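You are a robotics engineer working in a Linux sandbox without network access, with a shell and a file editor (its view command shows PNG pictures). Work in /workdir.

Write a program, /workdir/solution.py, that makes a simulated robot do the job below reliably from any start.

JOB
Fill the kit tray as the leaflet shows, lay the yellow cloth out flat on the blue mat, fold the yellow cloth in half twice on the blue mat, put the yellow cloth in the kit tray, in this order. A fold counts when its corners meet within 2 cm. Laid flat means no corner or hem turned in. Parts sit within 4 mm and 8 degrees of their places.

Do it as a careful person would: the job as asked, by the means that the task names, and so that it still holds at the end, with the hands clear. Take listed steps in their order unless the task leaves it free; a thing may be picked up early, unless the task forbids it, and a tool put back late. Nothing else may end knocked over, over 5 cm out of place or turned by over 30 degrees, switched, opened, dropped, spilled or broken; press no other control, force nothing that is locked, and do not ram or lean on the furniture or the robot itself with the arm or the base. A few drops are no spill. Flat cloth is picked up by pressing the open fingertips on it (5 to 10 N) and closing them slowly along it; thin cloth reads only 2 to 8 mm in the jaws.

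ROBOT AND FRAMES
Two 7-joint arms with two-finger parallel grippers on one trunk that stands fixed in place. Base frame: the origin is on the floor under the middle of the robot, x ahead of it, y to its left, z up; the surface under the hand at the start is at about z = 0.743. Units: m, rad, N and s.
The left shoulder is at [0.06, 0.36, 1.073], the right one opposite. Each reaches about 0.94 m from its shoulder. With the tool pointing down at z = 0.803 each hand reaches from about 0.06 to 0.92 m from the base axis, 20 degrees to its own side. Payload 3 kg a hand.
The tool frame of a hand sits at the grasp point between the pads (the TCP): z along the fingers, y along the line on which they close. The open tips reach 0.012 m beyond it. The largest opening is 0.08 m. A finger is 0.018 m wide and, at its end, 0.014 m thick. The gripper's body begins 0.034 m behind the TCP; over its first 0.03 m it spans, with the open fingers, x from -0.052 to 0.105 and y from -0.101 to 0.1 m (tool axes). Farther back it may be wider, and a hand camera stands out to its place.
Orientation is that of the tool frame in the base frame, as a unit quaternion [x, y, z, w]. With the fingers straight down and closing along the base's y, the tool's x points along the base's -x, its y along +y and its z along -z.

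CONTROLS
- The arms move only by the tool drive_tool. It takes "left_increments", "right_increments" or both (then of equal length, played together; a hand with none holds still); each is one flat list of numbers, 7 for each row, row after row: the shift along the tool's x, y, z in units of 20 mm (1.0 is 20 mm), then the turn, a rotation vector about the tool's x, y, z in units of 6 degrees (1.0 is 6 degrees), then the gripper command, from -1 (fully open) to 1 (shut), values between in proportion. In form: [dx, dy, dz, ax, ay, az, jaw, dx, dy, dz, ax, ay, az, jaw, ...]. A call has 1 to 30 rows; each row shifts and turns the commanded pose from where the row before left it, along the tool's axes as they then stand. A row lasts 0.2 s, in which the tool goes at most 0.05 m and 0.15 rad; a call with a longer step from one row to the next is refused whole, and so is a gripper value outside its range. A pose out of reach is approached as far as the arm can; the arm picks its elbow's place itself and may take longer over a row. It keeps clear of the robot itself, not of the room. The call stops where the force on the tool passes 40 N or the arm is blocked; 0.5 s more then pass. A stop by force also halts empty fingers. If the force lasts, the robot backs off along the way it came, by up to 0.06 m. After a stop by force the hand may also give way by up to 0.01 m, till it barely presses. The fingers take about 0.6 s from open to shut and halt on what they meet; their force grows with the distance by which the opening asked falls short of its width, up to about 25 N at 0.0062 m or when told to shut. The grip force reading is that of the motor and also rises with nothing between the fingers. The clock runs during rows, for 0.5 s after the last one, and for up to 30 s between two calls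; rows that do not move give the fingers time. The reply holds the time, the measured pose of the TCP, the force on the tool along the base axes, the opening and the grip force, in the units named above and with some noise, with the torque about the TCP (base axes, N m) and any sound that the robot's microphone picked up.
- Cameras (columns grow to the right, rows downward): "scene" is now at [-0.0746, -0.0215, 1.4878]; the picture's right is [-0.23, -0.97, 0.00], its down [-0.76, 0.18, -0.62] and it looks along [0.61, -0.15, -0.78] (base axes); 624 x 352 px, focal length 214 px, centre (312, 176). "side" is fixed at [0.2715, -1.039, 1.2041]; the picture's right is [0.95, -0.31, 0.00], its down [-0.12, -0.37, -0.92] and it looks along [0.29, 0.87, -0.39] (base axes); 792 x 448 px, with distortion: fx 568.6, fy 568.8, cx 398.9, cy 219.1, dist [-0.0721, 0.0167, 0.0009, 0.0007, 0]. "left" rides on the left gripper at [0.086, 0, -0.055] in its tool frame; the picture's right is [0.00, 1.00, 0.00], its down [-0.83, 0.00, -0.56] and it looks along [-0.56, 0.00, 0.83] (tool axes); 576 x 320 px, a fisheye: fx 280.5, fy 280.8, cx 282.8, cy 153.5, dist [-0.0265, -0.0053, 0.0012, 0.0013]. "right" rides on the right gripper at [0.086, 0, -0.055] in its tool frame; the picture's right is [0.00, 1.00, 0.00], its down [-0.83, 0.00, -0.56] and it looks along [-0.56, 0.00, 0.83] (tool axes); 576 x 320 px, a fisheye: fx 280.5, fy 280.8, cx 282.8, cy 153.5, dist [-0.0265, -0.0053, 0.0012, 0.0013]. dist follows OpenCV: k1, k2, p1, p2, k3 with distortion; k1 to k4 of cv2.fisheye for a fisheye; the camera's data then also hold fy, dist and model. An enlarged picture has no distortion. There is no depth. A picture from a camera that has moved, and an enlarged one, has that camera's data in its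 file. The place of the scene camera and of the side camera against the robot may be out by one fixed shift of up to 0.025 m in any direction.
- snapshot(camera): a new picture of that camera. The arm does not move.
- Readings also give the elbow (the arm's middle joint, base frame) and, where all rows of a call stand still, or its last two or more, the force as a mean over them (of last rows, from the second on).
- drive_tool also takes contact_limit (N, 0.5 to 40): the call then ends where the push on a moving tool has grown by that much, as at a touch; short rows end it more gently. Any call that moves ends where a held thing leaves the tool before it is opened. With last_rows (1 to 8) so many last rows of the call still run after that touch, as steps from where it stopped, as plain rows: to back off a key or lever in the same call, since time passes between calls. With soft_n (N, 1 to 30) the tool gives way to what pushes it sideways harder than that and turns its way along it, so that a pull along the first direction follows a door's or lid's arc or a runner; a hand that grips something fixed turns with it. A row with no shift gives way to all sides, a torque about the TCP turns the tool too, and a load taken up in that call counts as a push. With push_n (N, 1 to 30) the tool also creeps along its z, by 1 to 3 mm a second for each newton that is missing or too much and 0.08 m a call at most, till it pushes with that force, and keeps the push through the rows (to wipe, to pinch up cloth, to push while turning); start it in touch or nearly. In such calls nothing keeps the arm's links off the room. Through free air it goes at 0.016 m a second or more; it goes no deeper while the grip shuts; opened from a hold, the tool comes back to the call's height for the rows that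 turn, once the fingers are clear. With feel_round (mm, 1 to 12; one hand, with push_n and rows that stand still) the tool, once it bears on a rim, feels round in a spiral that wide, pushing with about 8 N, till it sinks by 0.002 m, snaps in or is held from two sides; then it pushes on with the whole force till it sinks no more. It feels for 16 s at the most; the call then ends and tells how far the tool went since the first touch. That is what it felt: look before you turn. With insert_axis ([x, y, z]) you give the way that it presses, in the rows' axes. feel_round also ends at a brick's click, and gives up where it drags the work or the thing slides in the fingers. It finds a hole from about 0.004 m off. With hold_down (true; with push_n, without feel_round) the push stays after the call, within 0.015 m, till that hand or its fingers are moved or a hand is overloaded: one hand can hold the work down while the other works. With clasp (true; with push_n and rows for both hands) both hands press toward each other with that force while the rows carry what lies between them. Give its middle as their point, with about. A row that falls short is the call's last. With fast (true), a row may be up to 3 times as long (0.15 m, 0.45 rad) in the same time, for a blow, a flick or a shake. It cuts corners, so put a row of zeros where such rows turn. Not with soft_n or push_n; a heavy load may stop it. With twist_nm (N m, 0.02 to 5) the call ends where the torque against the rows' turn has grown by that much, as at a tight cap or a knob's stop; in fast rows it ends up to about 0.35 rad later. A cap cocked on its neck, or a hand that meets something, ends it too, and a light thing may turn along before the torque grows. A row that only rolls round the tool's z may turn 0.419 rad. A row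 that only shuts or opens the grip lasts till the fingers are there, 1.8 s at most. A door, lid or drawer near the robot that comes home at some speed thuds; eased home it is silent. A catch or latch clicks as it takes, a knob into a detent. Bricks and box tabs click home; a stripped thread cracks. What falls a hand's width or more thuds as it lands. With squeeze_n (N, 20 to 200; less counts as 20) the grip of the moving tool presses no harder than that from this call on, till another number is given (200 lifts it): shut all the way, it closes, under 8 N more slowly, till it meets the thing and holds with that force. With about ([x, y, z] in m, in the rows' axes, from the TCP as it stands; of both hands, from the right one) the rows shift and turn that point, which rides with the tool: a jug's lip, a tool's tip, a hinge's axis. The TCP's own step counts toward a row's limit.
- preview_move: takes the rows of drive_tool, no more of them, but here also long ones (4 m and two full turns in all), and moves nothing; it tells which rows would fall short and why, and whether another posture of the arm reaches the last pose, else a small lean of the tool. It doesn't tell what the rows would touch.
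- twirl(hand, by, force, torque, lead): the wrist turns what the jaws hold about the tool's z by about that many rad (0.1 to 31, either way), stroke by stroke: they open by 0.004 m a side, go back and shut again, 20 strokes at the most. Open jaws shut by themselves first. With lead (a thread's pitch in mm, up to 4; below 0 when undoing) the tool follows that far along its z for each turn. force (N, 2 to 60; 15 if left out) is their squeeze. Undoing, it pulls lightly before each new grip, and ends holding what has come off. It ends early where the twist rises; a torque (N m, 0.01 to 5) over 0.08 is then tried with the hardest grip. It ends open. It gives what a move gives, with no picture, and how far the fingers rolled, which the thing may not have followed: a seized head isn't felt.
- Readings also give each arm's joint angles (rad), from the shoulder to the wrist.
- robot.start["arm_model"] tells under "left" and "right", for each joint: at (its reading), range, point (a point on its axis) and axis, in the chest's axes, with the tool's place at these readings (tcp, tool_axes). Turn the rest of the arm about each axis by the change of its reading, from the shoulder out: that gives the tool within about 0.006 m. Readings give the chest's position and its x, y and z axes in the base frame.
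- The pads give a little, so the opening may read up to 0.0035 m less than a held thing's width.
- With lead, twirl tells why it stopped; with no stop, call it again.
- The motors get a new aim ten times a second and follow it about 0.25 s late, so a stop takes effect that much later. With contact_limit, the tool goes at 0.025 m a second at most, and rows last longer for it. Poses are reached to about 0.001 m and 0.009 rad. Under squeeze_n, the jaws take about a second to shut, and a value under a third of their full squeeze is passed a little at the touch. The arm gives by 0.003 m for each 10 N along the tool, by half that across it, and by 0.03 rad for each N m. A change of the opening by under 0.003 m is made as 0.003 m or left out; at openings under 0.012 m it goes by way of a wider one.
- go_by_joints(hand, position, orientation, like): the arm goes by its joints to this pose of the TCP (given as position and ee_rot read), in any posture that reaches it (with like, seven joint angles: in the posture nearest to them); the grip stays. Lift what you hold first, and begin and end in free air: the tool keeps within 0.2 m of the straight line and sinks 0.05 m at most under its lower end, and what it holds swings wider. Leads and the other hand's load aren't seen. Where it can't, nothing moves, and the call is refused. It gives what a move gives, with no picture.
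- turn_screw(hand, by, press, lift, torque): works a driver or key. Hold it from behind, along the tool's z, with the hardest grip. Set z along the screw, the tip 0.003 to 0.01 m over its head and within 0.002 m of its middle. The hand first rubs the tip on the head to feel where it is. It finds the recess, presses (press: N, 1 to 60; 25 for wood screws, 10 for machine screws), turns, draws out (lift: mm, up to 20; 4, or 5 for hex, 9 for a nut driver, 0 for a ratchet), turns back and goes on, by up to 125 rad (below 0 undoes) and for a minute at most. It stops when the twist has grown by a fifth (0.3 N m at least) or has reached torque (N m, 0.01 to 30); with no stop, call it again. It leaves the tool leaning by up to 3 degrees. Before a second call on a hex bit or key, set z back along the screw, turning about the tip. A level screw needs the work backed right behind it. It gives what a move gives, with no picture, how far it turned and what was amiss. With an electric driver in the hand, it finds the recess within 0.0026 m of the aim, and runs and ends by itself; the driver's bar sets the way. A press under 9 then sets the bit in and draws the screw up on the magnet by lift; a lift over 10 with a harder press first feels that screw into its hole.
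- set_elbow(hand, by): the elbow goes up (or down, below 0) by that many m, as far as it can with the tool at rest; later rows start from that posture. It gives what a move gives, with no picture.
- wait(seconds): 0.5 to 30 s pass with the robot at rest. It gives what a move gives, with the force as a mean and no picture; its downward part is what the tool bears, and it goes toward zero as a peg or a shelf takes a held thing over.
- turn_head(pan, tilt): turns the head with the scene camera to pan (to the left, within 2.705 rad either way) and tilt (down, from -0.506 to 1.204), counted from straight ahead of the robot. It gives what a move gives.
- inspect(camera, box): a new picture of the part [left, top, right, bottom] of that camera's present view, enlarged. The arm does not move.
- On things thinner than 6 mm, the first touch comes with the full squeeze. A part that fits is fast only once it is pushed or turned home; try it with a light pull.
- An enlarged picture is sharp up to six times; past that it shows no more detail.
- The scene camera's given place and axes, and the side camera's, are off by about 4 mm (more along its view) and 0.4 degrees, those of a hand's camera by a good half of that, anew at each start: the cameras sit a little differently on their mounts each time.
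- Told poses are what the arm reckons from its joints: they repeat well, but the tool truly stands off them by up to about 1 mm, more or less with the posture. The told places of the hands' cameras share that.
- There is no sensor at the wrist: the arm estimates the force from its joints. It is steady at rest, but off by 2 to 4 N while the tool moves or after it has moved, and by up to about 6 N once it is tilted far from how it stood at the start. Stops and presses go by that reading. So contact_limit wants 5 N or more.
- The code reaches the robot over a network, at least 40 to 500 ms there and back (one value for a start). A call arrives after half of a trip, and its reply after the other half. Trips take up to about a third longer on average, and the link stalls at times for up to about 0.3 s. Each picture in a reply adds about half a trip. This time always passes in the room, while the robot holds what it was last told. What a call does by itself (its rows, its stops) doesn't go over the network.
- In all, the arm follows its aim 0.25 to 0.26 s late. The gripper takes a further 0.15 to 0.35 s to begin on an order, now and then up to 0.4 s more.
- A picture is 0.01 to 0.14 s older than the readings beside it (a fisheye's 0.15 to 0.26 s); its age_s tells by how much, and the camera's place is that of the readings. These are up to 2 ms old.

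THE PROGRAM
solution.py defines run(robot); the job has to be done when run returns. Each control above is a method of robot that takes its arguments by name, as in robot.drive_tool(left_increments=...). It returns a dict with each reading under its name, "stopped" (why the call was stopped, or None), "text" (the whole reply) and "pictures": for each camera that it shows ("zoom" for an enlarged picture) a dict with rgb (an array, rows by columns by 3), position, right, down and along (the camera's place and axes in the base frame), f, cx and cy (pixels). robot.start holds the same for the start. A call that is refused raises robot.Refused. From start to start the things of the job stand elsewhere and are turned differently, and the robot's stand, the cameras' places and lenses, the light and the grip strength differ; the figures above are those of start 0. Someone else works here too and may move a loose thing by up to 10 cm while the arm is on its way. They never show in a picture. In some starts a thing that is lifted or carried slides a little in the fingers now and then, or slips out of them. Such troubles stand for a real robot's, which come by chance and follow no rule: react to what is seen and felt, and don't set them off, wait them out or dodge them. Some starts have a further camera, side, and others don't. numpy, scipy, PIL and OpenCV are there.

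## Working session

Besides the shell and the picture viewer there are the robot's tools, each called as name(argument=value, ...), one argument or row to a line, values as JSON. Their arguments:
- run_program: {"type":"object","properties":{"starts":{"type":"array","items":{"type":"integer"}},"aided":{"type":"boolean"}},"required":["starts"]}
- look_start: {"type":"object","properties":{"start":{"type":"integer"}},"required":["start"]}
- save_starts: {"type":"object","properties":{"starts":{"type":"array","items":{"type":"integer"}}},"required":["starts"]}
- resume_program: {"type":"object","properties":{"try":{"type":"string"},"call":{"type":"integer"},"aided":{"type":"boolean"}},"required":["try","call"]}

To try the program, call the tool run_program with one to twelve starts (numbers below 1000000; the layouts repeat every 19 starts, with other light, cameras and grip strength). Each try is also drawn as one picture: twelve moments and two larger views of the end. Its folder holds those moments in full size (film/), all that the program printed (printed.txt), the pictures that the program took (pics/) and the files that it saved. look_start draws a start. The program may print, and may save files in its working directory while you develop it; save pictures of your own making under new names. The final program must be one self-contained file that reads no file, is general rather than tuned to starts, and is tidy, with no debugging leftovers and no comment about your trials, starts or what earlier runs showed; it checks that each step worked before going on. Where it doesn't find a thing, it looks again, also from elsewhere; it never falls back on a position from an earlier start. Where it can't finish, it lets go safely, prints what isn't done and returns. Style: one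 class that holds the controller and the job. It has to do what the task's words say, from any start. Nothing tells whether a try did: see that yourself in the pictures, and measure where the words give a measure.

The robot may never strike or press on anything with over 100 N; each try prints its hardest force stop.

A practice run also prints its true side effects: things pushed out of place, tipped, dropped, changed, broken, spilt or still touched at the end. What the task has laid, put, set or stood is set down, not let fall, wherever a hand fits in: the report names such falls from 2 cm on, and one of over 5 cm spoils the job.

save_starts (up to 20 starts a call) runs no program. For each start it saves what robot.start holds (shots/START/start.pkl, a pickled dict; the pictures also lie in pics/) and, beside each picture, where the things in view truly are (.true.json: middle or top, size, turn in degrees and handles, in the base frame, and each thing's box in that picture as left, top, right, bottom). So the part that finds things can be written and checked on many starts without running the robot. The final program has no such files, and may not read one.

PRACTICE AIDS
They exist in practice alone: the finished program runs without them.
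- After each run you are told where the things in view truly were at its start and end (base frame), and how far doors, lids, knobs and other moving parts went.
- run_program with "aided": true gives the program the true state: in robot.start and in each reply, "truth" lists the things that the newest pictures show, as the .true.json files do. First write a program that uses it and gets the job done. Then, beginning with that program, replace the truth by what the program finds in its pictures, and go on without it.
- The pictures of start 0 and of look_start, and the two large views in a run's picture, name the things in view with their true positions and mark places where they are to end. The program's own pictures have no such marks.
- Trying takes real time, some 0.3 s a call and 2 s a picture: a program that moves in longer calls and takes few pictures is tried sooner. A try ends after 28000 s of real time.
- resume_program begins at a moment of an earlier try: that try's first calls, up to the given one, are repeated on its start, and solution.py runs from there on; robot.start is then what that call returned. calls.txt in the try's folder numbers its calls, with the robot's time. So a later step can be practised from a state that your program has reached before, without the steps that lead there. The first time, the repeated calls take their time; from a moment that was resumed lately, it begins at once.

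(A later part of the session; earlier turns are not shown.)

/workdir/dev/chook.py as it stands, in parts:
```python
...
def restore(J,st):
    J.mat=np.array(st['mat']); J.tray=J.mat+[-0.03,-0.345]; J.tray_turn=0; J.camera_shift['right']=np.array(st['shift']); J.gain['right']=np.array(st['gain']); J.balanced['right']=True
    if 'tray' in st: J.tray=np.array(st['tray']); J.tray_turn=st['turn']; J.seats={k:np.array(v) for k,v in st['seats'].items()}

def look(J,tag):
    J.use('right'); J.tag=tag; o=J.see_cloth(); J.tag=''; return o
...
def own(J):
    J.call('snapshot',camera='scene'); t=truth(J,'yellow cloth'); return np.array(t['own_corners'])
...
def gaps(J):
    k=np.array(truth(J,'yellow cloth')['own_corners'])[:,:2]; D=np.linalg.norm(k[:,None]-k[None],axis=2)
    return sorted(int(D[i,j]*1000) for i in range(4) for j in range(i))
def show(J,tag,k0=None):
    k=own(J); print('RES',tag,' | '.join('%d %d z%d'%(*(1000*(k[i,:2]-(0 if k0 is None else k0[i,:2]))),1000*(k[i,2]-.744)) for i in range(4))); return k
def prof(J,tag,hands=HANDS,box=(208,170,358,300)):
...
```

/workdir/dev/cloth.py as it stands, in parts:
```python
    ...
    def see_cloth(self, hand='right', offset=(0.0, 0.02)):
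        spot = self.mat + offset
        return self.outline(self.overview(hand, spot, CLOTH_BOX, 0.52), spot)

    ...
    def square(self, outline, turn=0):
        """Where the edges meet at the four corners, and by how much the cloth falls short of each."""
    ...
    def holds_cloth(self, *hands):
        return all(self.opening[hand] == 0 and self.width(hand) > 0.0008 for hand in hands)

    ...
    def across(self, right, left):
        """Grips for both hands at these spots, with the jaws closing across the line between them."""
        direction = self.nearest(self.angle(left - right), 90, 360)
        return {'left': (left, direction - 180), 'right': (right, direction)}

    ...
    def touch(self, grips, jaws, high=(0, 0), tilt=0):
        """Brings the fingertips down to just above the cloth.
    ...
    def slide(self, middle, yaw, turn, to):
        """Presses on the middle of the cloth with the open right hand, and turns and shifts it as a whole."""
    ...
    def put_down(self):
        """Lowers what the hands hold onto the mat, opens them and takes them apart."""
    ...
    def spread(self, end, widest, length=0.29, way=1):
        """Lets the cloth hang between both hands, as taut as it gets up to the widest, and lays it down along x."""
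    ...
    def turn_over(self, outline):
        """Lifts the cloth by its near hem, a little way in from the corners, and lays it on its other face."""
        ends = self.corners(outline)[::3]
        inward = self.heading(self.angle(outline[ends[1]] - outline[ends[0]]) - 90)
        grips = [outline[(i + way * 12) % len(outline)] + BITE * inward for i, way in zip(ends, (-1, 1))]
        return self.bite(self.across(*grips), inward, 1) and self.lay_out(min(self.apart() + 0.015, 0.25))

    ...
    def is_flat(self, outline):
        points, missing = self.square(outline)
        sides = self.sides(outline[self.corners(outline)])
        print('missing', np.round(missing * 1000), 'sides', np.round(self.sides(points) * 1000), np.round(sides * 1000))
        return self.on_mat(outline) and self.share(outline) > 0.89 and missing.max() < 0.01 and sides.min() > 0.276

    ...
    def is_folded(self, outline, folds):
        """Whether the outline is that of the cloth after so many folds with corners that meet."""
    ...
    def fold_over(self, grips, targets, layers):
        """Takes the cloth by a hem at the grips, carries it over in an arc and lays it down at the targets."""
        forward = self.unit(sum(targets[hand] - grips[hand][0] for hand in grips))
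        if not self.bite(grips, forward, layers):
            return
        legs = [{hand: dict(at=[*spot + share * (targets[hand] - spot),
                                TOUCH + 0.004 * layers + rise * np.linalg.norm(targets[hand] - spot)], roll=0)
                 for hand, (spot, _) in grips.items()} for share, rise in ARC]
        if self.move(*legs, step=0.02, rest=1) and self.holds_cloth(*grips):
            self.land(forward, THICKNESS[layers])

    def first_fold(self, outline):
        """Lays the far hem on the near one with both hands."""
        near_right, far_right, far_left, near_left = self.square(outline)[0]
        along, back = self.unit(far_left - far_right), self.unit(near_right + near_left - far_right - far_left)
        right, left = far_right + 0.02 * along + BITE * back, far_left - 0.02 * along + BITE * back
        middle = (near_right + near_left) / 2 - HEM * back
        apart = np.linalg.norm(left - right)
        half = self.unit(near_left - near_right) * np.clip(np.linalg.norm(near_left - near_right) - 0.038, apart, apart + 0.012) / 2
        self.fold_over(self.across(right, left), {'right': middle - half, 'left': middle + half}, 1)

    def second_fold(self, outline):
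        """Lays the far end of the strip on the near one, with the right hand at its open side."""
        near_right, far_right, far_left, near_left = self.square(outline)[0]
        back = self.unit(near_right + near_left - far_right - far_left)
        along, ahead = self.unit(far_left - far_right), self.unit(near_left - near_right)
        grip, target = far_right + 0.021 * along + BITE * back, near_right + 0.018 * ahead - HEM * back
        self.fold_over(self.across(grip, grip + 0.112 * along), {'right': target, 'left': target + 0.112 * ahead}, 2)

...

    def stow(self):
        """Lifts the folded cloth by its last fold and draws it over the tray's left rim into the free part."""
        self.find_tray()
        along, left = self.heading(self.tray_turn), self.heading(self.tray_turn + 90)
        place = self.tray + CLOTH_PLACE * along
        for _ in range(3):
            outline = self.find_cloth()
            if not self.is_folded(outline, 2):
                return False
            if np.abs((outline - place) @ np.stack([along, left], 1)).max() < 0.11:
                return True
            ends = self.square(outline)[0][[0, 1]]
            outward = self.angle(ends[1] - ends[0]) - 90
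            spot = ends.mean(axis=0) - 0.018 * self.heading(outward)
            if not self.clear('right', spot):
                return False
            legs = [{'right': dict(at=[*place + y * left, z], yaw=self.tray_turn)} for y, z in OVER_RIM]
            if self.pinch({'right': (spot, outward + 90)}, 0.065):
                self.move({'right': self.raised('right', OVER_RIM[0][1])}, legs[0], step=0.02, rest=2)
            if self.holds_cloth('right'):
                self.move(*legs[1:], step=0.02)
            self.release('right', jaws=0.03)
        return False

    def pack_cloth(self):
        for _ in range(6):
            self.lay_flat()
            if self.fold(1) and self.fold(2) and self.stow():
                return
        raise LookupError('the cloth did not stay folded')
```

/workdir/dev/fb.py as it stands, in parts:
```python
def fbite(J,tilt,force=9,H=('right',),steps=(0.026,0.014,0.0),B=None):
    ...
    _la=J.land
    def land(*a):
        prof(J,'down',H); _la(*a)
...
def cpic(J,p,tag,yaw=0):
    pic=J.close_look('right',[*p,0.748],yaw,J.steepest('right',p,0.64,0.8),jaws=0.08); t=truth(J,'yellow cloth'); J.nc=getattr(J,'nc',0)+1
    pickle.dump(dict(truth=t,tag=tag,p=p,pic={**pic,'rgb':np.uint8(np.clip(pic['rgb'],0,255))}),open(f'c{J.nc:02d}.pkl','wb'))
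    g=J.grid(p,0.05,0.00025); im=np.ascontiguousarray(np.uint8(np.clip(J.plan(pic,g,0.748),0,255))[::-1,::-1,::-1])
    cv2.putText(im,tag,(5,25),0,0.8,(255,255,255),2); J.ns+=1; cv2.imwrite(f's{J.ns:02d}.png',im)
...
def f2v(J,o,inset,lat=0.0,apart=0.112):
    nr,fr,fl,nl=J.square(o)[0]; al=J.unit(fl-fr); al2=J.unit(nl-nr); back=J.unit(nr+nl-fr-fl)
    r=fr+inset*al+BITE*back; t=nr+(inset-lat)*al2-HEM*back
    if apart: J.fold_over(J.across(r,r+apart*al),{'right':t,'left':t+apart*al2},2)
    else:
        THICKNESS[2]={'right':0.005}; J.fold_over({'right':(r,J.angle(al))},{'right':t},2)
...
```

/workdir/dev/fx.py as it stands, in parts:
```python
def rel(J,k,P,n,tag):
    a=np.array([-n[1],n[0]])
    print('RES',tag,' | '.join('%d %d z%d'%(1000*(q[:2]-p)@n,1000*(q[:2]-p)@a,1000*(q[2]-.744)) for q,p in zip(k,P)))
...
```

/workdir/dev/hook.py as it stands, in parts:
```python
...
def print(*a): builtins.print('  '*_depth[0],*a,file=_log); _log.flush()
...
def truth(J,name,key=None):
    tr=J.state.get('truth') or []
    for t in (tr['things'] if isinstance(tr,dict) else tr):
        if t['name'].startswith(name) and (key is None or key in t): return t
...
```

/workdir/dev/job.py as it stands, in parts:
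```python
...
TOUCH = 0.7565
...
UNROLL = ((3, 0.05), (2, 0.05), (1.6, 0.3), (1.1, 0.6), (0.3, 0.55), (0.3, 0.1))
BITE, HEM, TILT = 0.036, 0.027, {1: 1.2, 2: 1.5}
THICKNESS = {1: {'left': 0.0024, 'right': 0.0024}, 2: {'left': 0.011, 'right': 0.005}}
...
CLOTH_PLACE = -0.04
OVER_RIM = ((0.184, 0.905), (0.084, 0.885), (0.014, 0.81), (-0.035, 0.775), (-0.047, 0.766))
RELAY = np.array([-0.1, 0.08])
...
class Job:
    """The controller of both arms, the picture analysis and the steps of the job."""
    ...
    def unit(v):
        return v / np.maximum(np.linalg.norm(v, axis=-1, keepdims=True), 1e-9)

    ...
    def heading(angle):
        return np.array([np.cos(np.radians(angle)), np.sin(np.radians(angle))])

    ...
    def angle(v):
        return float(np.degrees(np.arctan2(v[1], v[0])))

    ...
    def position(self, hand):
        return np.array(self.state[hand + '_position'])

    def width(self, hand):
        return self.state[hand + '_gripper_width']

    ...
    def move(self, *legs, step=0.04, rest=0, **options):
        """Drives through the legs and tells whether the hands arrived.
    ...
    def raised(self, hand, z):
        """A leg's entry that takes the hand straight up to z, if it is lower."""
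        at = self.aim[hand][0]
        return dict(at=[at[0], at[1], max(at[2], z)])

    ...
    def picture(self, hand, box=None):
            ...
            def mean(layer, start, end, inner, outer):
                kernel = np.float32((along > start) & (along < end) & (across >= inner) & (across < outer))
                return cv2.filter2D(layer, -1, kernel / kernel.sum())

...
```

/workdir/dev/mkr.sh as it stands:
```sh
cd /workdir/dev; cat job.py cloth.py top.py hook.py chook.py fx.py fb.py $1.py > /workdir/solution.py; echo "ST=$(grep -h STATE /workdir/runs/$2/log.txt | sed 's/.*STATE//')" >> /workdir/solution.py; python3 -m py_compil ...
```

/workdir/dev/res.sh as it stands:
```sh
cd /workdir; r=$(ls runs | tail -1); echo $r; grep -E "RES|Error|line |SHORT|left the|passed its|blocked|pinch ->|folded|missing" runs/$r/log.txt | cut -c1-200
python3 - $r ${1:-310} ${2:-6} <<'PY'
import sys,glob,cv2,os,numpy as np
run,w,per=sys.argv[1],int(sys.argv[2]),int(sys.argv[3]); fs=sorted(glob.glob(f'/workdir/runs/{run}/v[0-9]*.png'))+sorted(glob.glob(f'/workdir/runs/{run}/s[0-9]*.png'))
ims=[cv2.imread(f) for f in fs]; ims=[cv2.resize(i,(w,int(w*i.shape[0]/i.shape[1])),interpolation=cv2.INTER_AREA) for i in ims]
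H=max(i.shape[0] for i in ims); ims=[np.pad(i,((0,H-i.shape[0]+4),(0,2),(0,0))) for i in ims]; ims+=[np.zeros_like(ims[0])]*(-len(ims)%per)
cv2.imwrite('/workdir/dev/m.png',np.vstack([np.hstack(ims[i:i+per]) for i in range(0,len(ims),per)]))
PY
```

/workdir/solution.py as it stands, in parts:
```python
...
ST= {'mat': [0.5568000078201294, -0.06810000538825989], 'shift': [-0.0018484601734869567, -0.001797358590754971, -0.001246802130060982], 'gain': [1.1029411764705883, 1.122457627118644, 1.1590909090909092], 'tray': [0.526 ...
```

View /workdir/dev/m.png

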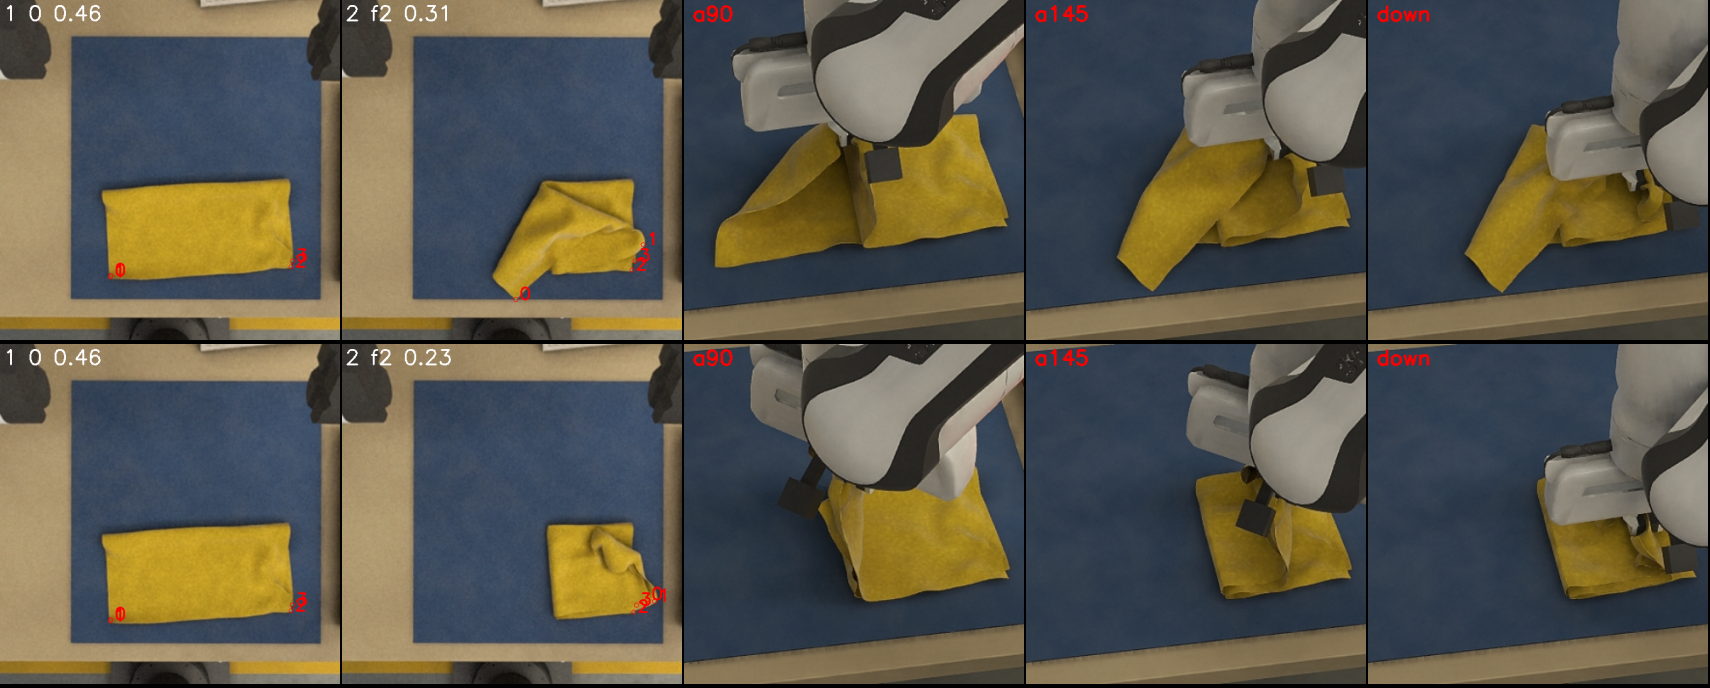

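```bash
cd /workdir/dev; cat >> fb.py <<'E'
def ubite(J,force=9,tilt=1.2,extra=0.012,mode=1):
    def bite(grips,inward,layers):
        jaws=BITE+extra; H=list(grips)
        J.touch({h:(s-inward*jaws/2,y) for h,(s,y) in grips.items()},jaws,inward,tilt)
        R=lambda t:rel(J,own(J)[J.F[0]],J.F[2]+J.F[3],J.F[1],'   '+t+str([J.width(h) for h in H]))
        J.move({**{h:{} for h in H},'rows':5},{**{h:dict(at=[*grips[h][0],J.aim[h][0][2]],jaws=0.0) for h in H},'rows':6},rest=7,push_n=force); R('bit')
        for i in range(4):
            K=[h for h in H if J.width(h)>0.0045]
            if not K: break
            if mode==1:
                J.move({h:dict(at=[*grips[h][0],TOUCH+0.002+0.001*i]) for h in K}); R('unloaded')
                J.move({h:dict(jaws=J.width(h)+0.004) for h in K}); J.move({h:dict(jaws=0.0) for h in K}); R('again')
            else:
                J.move({h:dict(at=[*grips[h][0],TOUCH+0.002]) for h in K},{h:dict(yaw=grips[h][1]+20) for h in K},{h:dict(yaw=grips[h][1]-20) for h in K},{h:dict(yaw=grips[h][1]) for h in K}); R('wiggled')
        prof(J,'bit',H); return True
    J.bite=bite
E
cat > d3.py <<'E'
def dev(J):
    restore(J,ST); o=look(J,'0'); globals().update(BITE=0.04,HEM=0.033); ubite(J); f2v(J,o,0.028); J.put_down(); o=look(J,'f2'); print('RES',J.is_folded(o,2),gaps(J),J.ncall)
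E
sh mkr.sh d3 048_start32
```

```text
(no output)
```

resume_program(
  try="053_start32",
  call=222,
  aided=true,
)

```text
start 32: the program ran to its end; ended at 505 s after 17 calls; force stops 0; side effects: none; picture: runs/071_start32/film.png
truly, at the start (base frame, m): green service fuse middle [0.515, 0.286, 0.765], turned -145.0 degrees; red service fuse middle [0.492, 0.34, 0.765], turned 35.0 degrees; blue service fuse middle [0.385, 0.276, 0.765], turned 121.0 degrees; yellow service fuse middle [0.453, 0.168, 0.765], turned 53.0 degrees; purple tape roll middle [0.441, 0.429, 0.749], turned -129.0 degrees; yellow cloth middle [0.649, 0.293, 0.757], its own corners [[0.666, 0.39, 0.741], [0.646, 0.3, 0.741], [0.603, 0.157, 0.741], [0.578, 0.321, 0.742]], 26% lying open; blue mat top [0.56, -0.07, 0.743], turned -90.0 degrees; kit tray top [0.49, -0.415, 0.744], turned -90.0 degrees; service kit leaflet middle [0.933, -0.275, 0.873], turned -84.0 degrees; kit tray middle [0.53, -0.415, 0.76], turned -90.0 degrees
truly, at the end (base frame, m): green service fuse middle [0.639, -0.328, 0.769], turned -118.0 degrees; red service fuse middle [0.639, -0.361, 0.769], turned 64.0 degrees; blue service fuse middle [0.64, -0.396, 0.769], turned 129.0 degrees; yellow service fuse middle [0.639, -0.429, 0.769], turned 70.0 degrees; purple tape roll middle [0.639, -0.486, 0.771], turned -102.0 degrees; yellow cloth middle [0.445, -0.069, 0.748], its own corners [[0.388, -0.147, 0.744], [0.388, -0.152, 0.753], [0.384, -0.145, 0.756], [0.387, -0.127, 0.761]], 25% lying open; blue mat top [0.56, -0.07, 0.743], turned -90.0 degrees; kit tray top [0.49, -0.415, 0.744], turned -90.0 degrees
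```

```bash
cd /workdir/dev; sh res.sh 340 5
```

```text
071_start32
 RES F2 before -39 21 z0 | -37 30 z0 | 31 21 z0 | 31 23 z12
 RES    bit[0.0024, 0.0024] -1 16 z0 | -1 29 z26 | 27 20 z0 | 28 23 z12
 RES    down 0 17 z6 | 2 30 z32 | 29 28 z0 | 28 30 z12
 RES    free 29 9 z17 | 33 27 z12 | 29 29 z0 | 30 34 z9
 folded 2 0.1483 0.1521 0.934 [5. 6. 5. 8.] [148. 143. 139. 155.]
 RES True [4, 5, 8, 18, 20, 25] 17
```

View /workdir/dev/m.png

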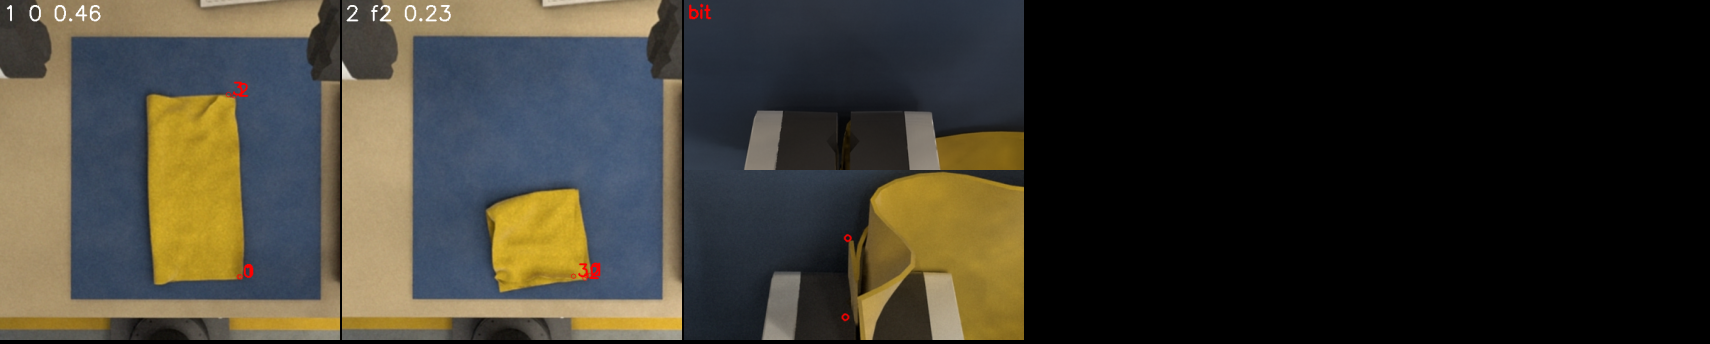

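```bash
cd /workdir/dev; python3 - <<'E'
s=open('cloth.py').read()
a=s.index("    def bite("); b=s.index("    def land(")
s=s[:a]+'''    def bite(self, grips, inward):
        """Holds the cloth down with one finger at each spot and pushes its hem up against that one with the other."""
        jaws = BITE + 0.013
        if not self.touch({hand: (spot - inward * jaws / 2, yaw) for hand, (spot, yaw) in grips.items()},
                          jaws, inward, TILT):
            return False
        shut = {hand: dict(at=[*spot, self.aim[hand][0][2]], jaws=0.0) for hand, (spot, _) in grips.items()}
        self.move({**{hand: {} for hand in grips}, 'rows': 5}, dict(shut, rows=6), rest=7, push_n=9)
        for _ in range(3):
            jammed = [hand for hand in grips if self.width(hand) > 0.0046]
            if jammed:
                print('jam', [self.width(hand) for hand in grips])
                self.move({hand: dict(at=[*grips[hand][0], TOUCH + 0.002]) for hand in jammed})
                self.move({hand: dict(jaws=self.width(hand) + 0.004) for hand in jammed})
                self.move({hand: dict(jaws=0.0) for hand in jammed})
        return self.holds_cloth(*grips)

'''+s[b:]
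s=s.replace("self.bite(self.across(*grips), inward, 1)","self.bite(self.across(*grips), inward)").replace("self.bite(grips, forward, layers)","self.bite(grips, forward)")
s=s.replace("middle = (near_right + near_left) / 2 - HEM * back","middle = (near_right + near_left) / 2 - HEM[1] * back")
s=s.replace("far_right + 0.021 * along + BITE * back, near_right + 0.018 * ahead - HEM * back","far_right + 0.026 * along + BITE * back, near_right + 0.015 * ahead - HEM[2] * back")
a=s.index("    def stow("); b=s.index("    def pack_cloth(")
s=s[:a]+'''    def unpinch(self):
        """Presses the pleat between the jaws down and draws it flat again."""
        self.move({'right': dict(at=[*self.aim['right'][0][:2], TOUCH + 0.005])}, step=0.01)
        self.move({'right': {}, 'rows': 5}, {'right': dict(jaws=0.08), 'rows': 8}, rest=5, push_n=5)
        self.move({'right': self.raised('right', 0.85)}, step=0.02)

    def stow(self, outline):
        """Pinches all four layers at their open end and lays the folded cloth in the free part of the tray."""
        near_right, far_right, far_left, near_left = points = self.square(outline)[0]
        ahead = self.unit(far_right + far_left - near_right - near_left)
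        spot = near_right + 0.033 * ahead + 0.064 * self.heading(self.angle(ahead) + 90)
        if not self.touch({'right': (spot, self.angle(ahead))}, 0.08):
            return
        self.move({'right': {}, 'rows': 6}, {'right': dict(jaws=0.0), 'rows': 8}, rest=10, push_n=14)
        self.move({'right': self.raised('right', 0.81)}, step=0.01, rest=1)
        self.debug('lifted')
        along = self.heading(self.tray_turn)
        place = self.tray + (CLOTH_PLACE - 0.042) * along - 0.011 * self.heading(self.tray_turn + 90)
        legs = [{'right': dict(at=[*place + x * along, z], yaw=self.tray_turn)} for x, z in INTO_TRAY]
        self.move({'right': self.raised('right', INTO_TRAY[0][1])}, dict(legs[0], step=0.025), step=0.015, rest=2)
        self.debug('hang')
        self.move(*legs[1:], step=0.012)
        self.debug('down')
        self.unpinch()

'''+s[b:]
open('cloth.py','w').write(s)
s=open('job.py').read()
s=s.replace("BITE, HEM, TILT = 0.036, 0.027, {1: 1.2, 2: 1.5}","BITE, HEM, TILT = 0.039, {1: 0.04, 2: 0.032}, 1.2")
s=s.replace("OVER_RIM = ((0.184, 0.905), (0.084, 0.885), (0.014, 0.81), (-0.035, 0.775), (-0.047, 0.766))","INTO_TRAY = ((0.075, 0.915), (0.075, 0.87), (0.03, 0.845), (0, 0.81), (0, 0.79))")
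open('job.py','w').write(s)
E
cat >> fb.py <<'E'
def dbg(J,tag):
    show(J,tag+' %.4f'%J.width('right'))
    if tag=='lifted':
        pic=J.picture('right',(143,60,423,320)); J.nc=getattr(J,'nc',0)+1
        pickle.dump(dict(truth=truth(J,'yellow cloth'),tag=tag,p=J.position('right'),yaw=J.aim['right'][1][0],pic={**pic,'rgb':np.uint8(np.clip(pic['rgb'],0,255))}),open(f'c{J.nc:02d}.pkl','wb'))
        im=cv2.resize(np.uint8(np.clip(pic['rgb'],0,255))[...,::-1],(400,400)); J.ns+=1; cv2.imwrite(f's{J.ns:02d}.png',im)
Job.debug=dbg
def chain(J,rot):
    o=look(J,'0')
    while rot:
        t=np.clip(rot,-90,90); rot-=t; c=J.square(o)[0].mean(0); J.slide(c,0,t,c); o=look(J,'rot')
    t=truth(J,'yellow cloth'); print('RES flat',J.is_flat(o),spread(t))
    J.first_fold(o); J.put_down(); o=look(J,'f1'); print('RES f1',J.is_folded(o,1),gaps(J)[:2],J.ncall)
    P=J.square(o)[0]; a=J.angle(P[3]+P[2]-P[0]-P[1]); J.slide(P.mean(0),a-90,180-a,J.mat+[-0.01,0]); o=look(J,'spun')
    J.second_fold(o); J.put_down(); o=look(J,'f2'); print('RES f2',J.is_folded(o,2),gaps(J),J.ncall); cpic(J,J.square(o)[0][0],'f2'); show(J,'packet')
    J.stow(o); J.tag='tray'; o=J.see_cloth('right',J.tray-[0.04,0]-J.mat); show(J,'end'); print('RES tray',gaps(J),J.ncall); cpic(J,J.square(o)[0][0],'tray')
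E
cat > d3.py <<'E'
def dev(J):
    restore(J,ST); chain(J,90)
E
sh mkr.sh d3 048_start32
```

```text
(no output)
```

resume_program(
  try="048_start32",
  call=199,
  aided=true,
)

```text
start 32: the program ran to its end; ended at 565 s after 64 calls; force stops 0; side effects: none; picture: runs/072_start32/film.png
truly, at the start (base frame, m): green service fuse middle [0.515, 0.286, 0.765], turned -145.0 degrees; red service fuse middle [0.492, 0.34, 0.765], turned 35.0 degrees; blue service fuse middle [0.385, 0.276, 0.765], turned 121.0 degrees; yellow service fuse middle [0.453, 0.168, 0.765], turned 53.0 degrees; purple tape roll middle [0.441, 0.429, 0.749], turned -129.0 degrees; yellow cloth middle [0.649, 0.293, 0.757], its own corners [[0.666, 0.39, 0.741], [0.646, 0.3, 0.741], [0.603, 0.157, 0.741], [0.578, 0.321, 0.742]], 26% lying open; blue mat top [0.56, -0.07, 0.743], turned -90.0 degrees; kit tray top [0.49, -0.415, 0.744], turned -90.0 degrees; service kit leaflet middle [0.933, -0.275, 0.873], turned -84.0 degrees; kit tray middle [0.53, -0.415, 0.76], turned -90.0 degrees
truly, at the end (base frame, m): green service fuse middle [0.639, -0.328, 0.769], turned -118.0 degrees; red service fuse middle [0.639, -0.361, 0.769], turned 64.0 degrees; blue service fuse middle [0.64, -0.396, 0.769], turned 129.0 degrees; yellow service fuse middle [0.639, -0.429, 0.769], turned 70.0 degrees; purple tape roll middle [0.639, -0.486, 0.771], turned -102.0 degrees; yellow cloth middle [0.457, -0.418, 0.753], its own corners [[0.396, -0.481, 0.745], [0.405, -0.461, 0.744], [0.387, -0.448, 0.755], [0.385, -0.453, 0.753]], 21% lying open; blue mat top [0.56, -0.07, 0.743], turned -90.0 degrees; kit tray top [0.49, -0.415, 0.744], turned -90.0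 degrees; kit tray middle [0.53, -0.415, 0.76], turned -90.0 degrees
```

```bash
cd /workdir/dev; sed -i 's/pinch ->|folded/jam|pinch ->|folded/' res.sh; sh res.sh 320 5
```

```text
072_start32
 missing [ 8.  5. -0.  7.] sides [271. 268. 284. 220.] [266. 265. 279. 206.]
 RES flat False [208, 267, 285, 271, 372, 356]
 RES F1 before -36 19 z0 | -42 -19 z6 | 40 -12 z0 | 37 7 z0
 jam [0.0043, 0.0077]
 pinch -> True [0.0043, 0.0019]
 RES    bitten 2 18 z1 | -5 -18 z2 | 42 -12 z0 | 36 3 z0
 RES    down 1 17 z5 | 0 -17 z2 | 53 -12 z0 | 40 -1 z0
 RES    free 20 20 z10 | 40 -11 z6 | 52 -9 z0 | 40 -1 z0
 folded 1 0.1583 0.2659 0.857 [12. -0.  0.  6.] [137. 258. 146. 262.]
 RES f1 False [9, 44] 23
 RES F2 before -14 22 z0 | -47 -11 z10 | 22 11 z0 | 29 11 z8
 jam [0.0082, 0.0019]
 pinch -> True [0.0024, 0.0019]
 RES    bitten 0 14 z12 | -52 -40 z4 | 19 9 z0 | 25 9 z7
 RES    down 3 14 z16 | -37 -39 z31 | 33 1 z0 | 43 -24 z13
 RES    free 37 1 z1 | 61 -50 z0 | 33 0 z0 | 42 -27 z13
 folded 2 0.1519 0.1587 0.808 [-3.  8.  1.  2.] [106. 146. 131. 131.]
 RES f2 False [4, 28, 29, 29, 56, 56] 44
 RES packet 407 -125 z1 | 411 -123 z0 | 403 -96 z13 | 384 -73 z0
 RES lifted 0.0043 414 -92 z44 | 416 -87 z0 | 409 -66 z56 | 404 -68 z50
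 RES hang 0.0043 474 -457 z155 | 478 -432 z100 | 465 -431 z167 | 461 -434 z161
 RES down 0.0043 402 -456 z30 | 399 -450 z1 | 393 -430 z42 | 388 -433 z36
 RES end 396 -481 z1 | 405 -461 z0 | 387 -448 z11 | 385 -453 z9
 RES tray [5, 21, 21, 22, 30, 34] 62
```

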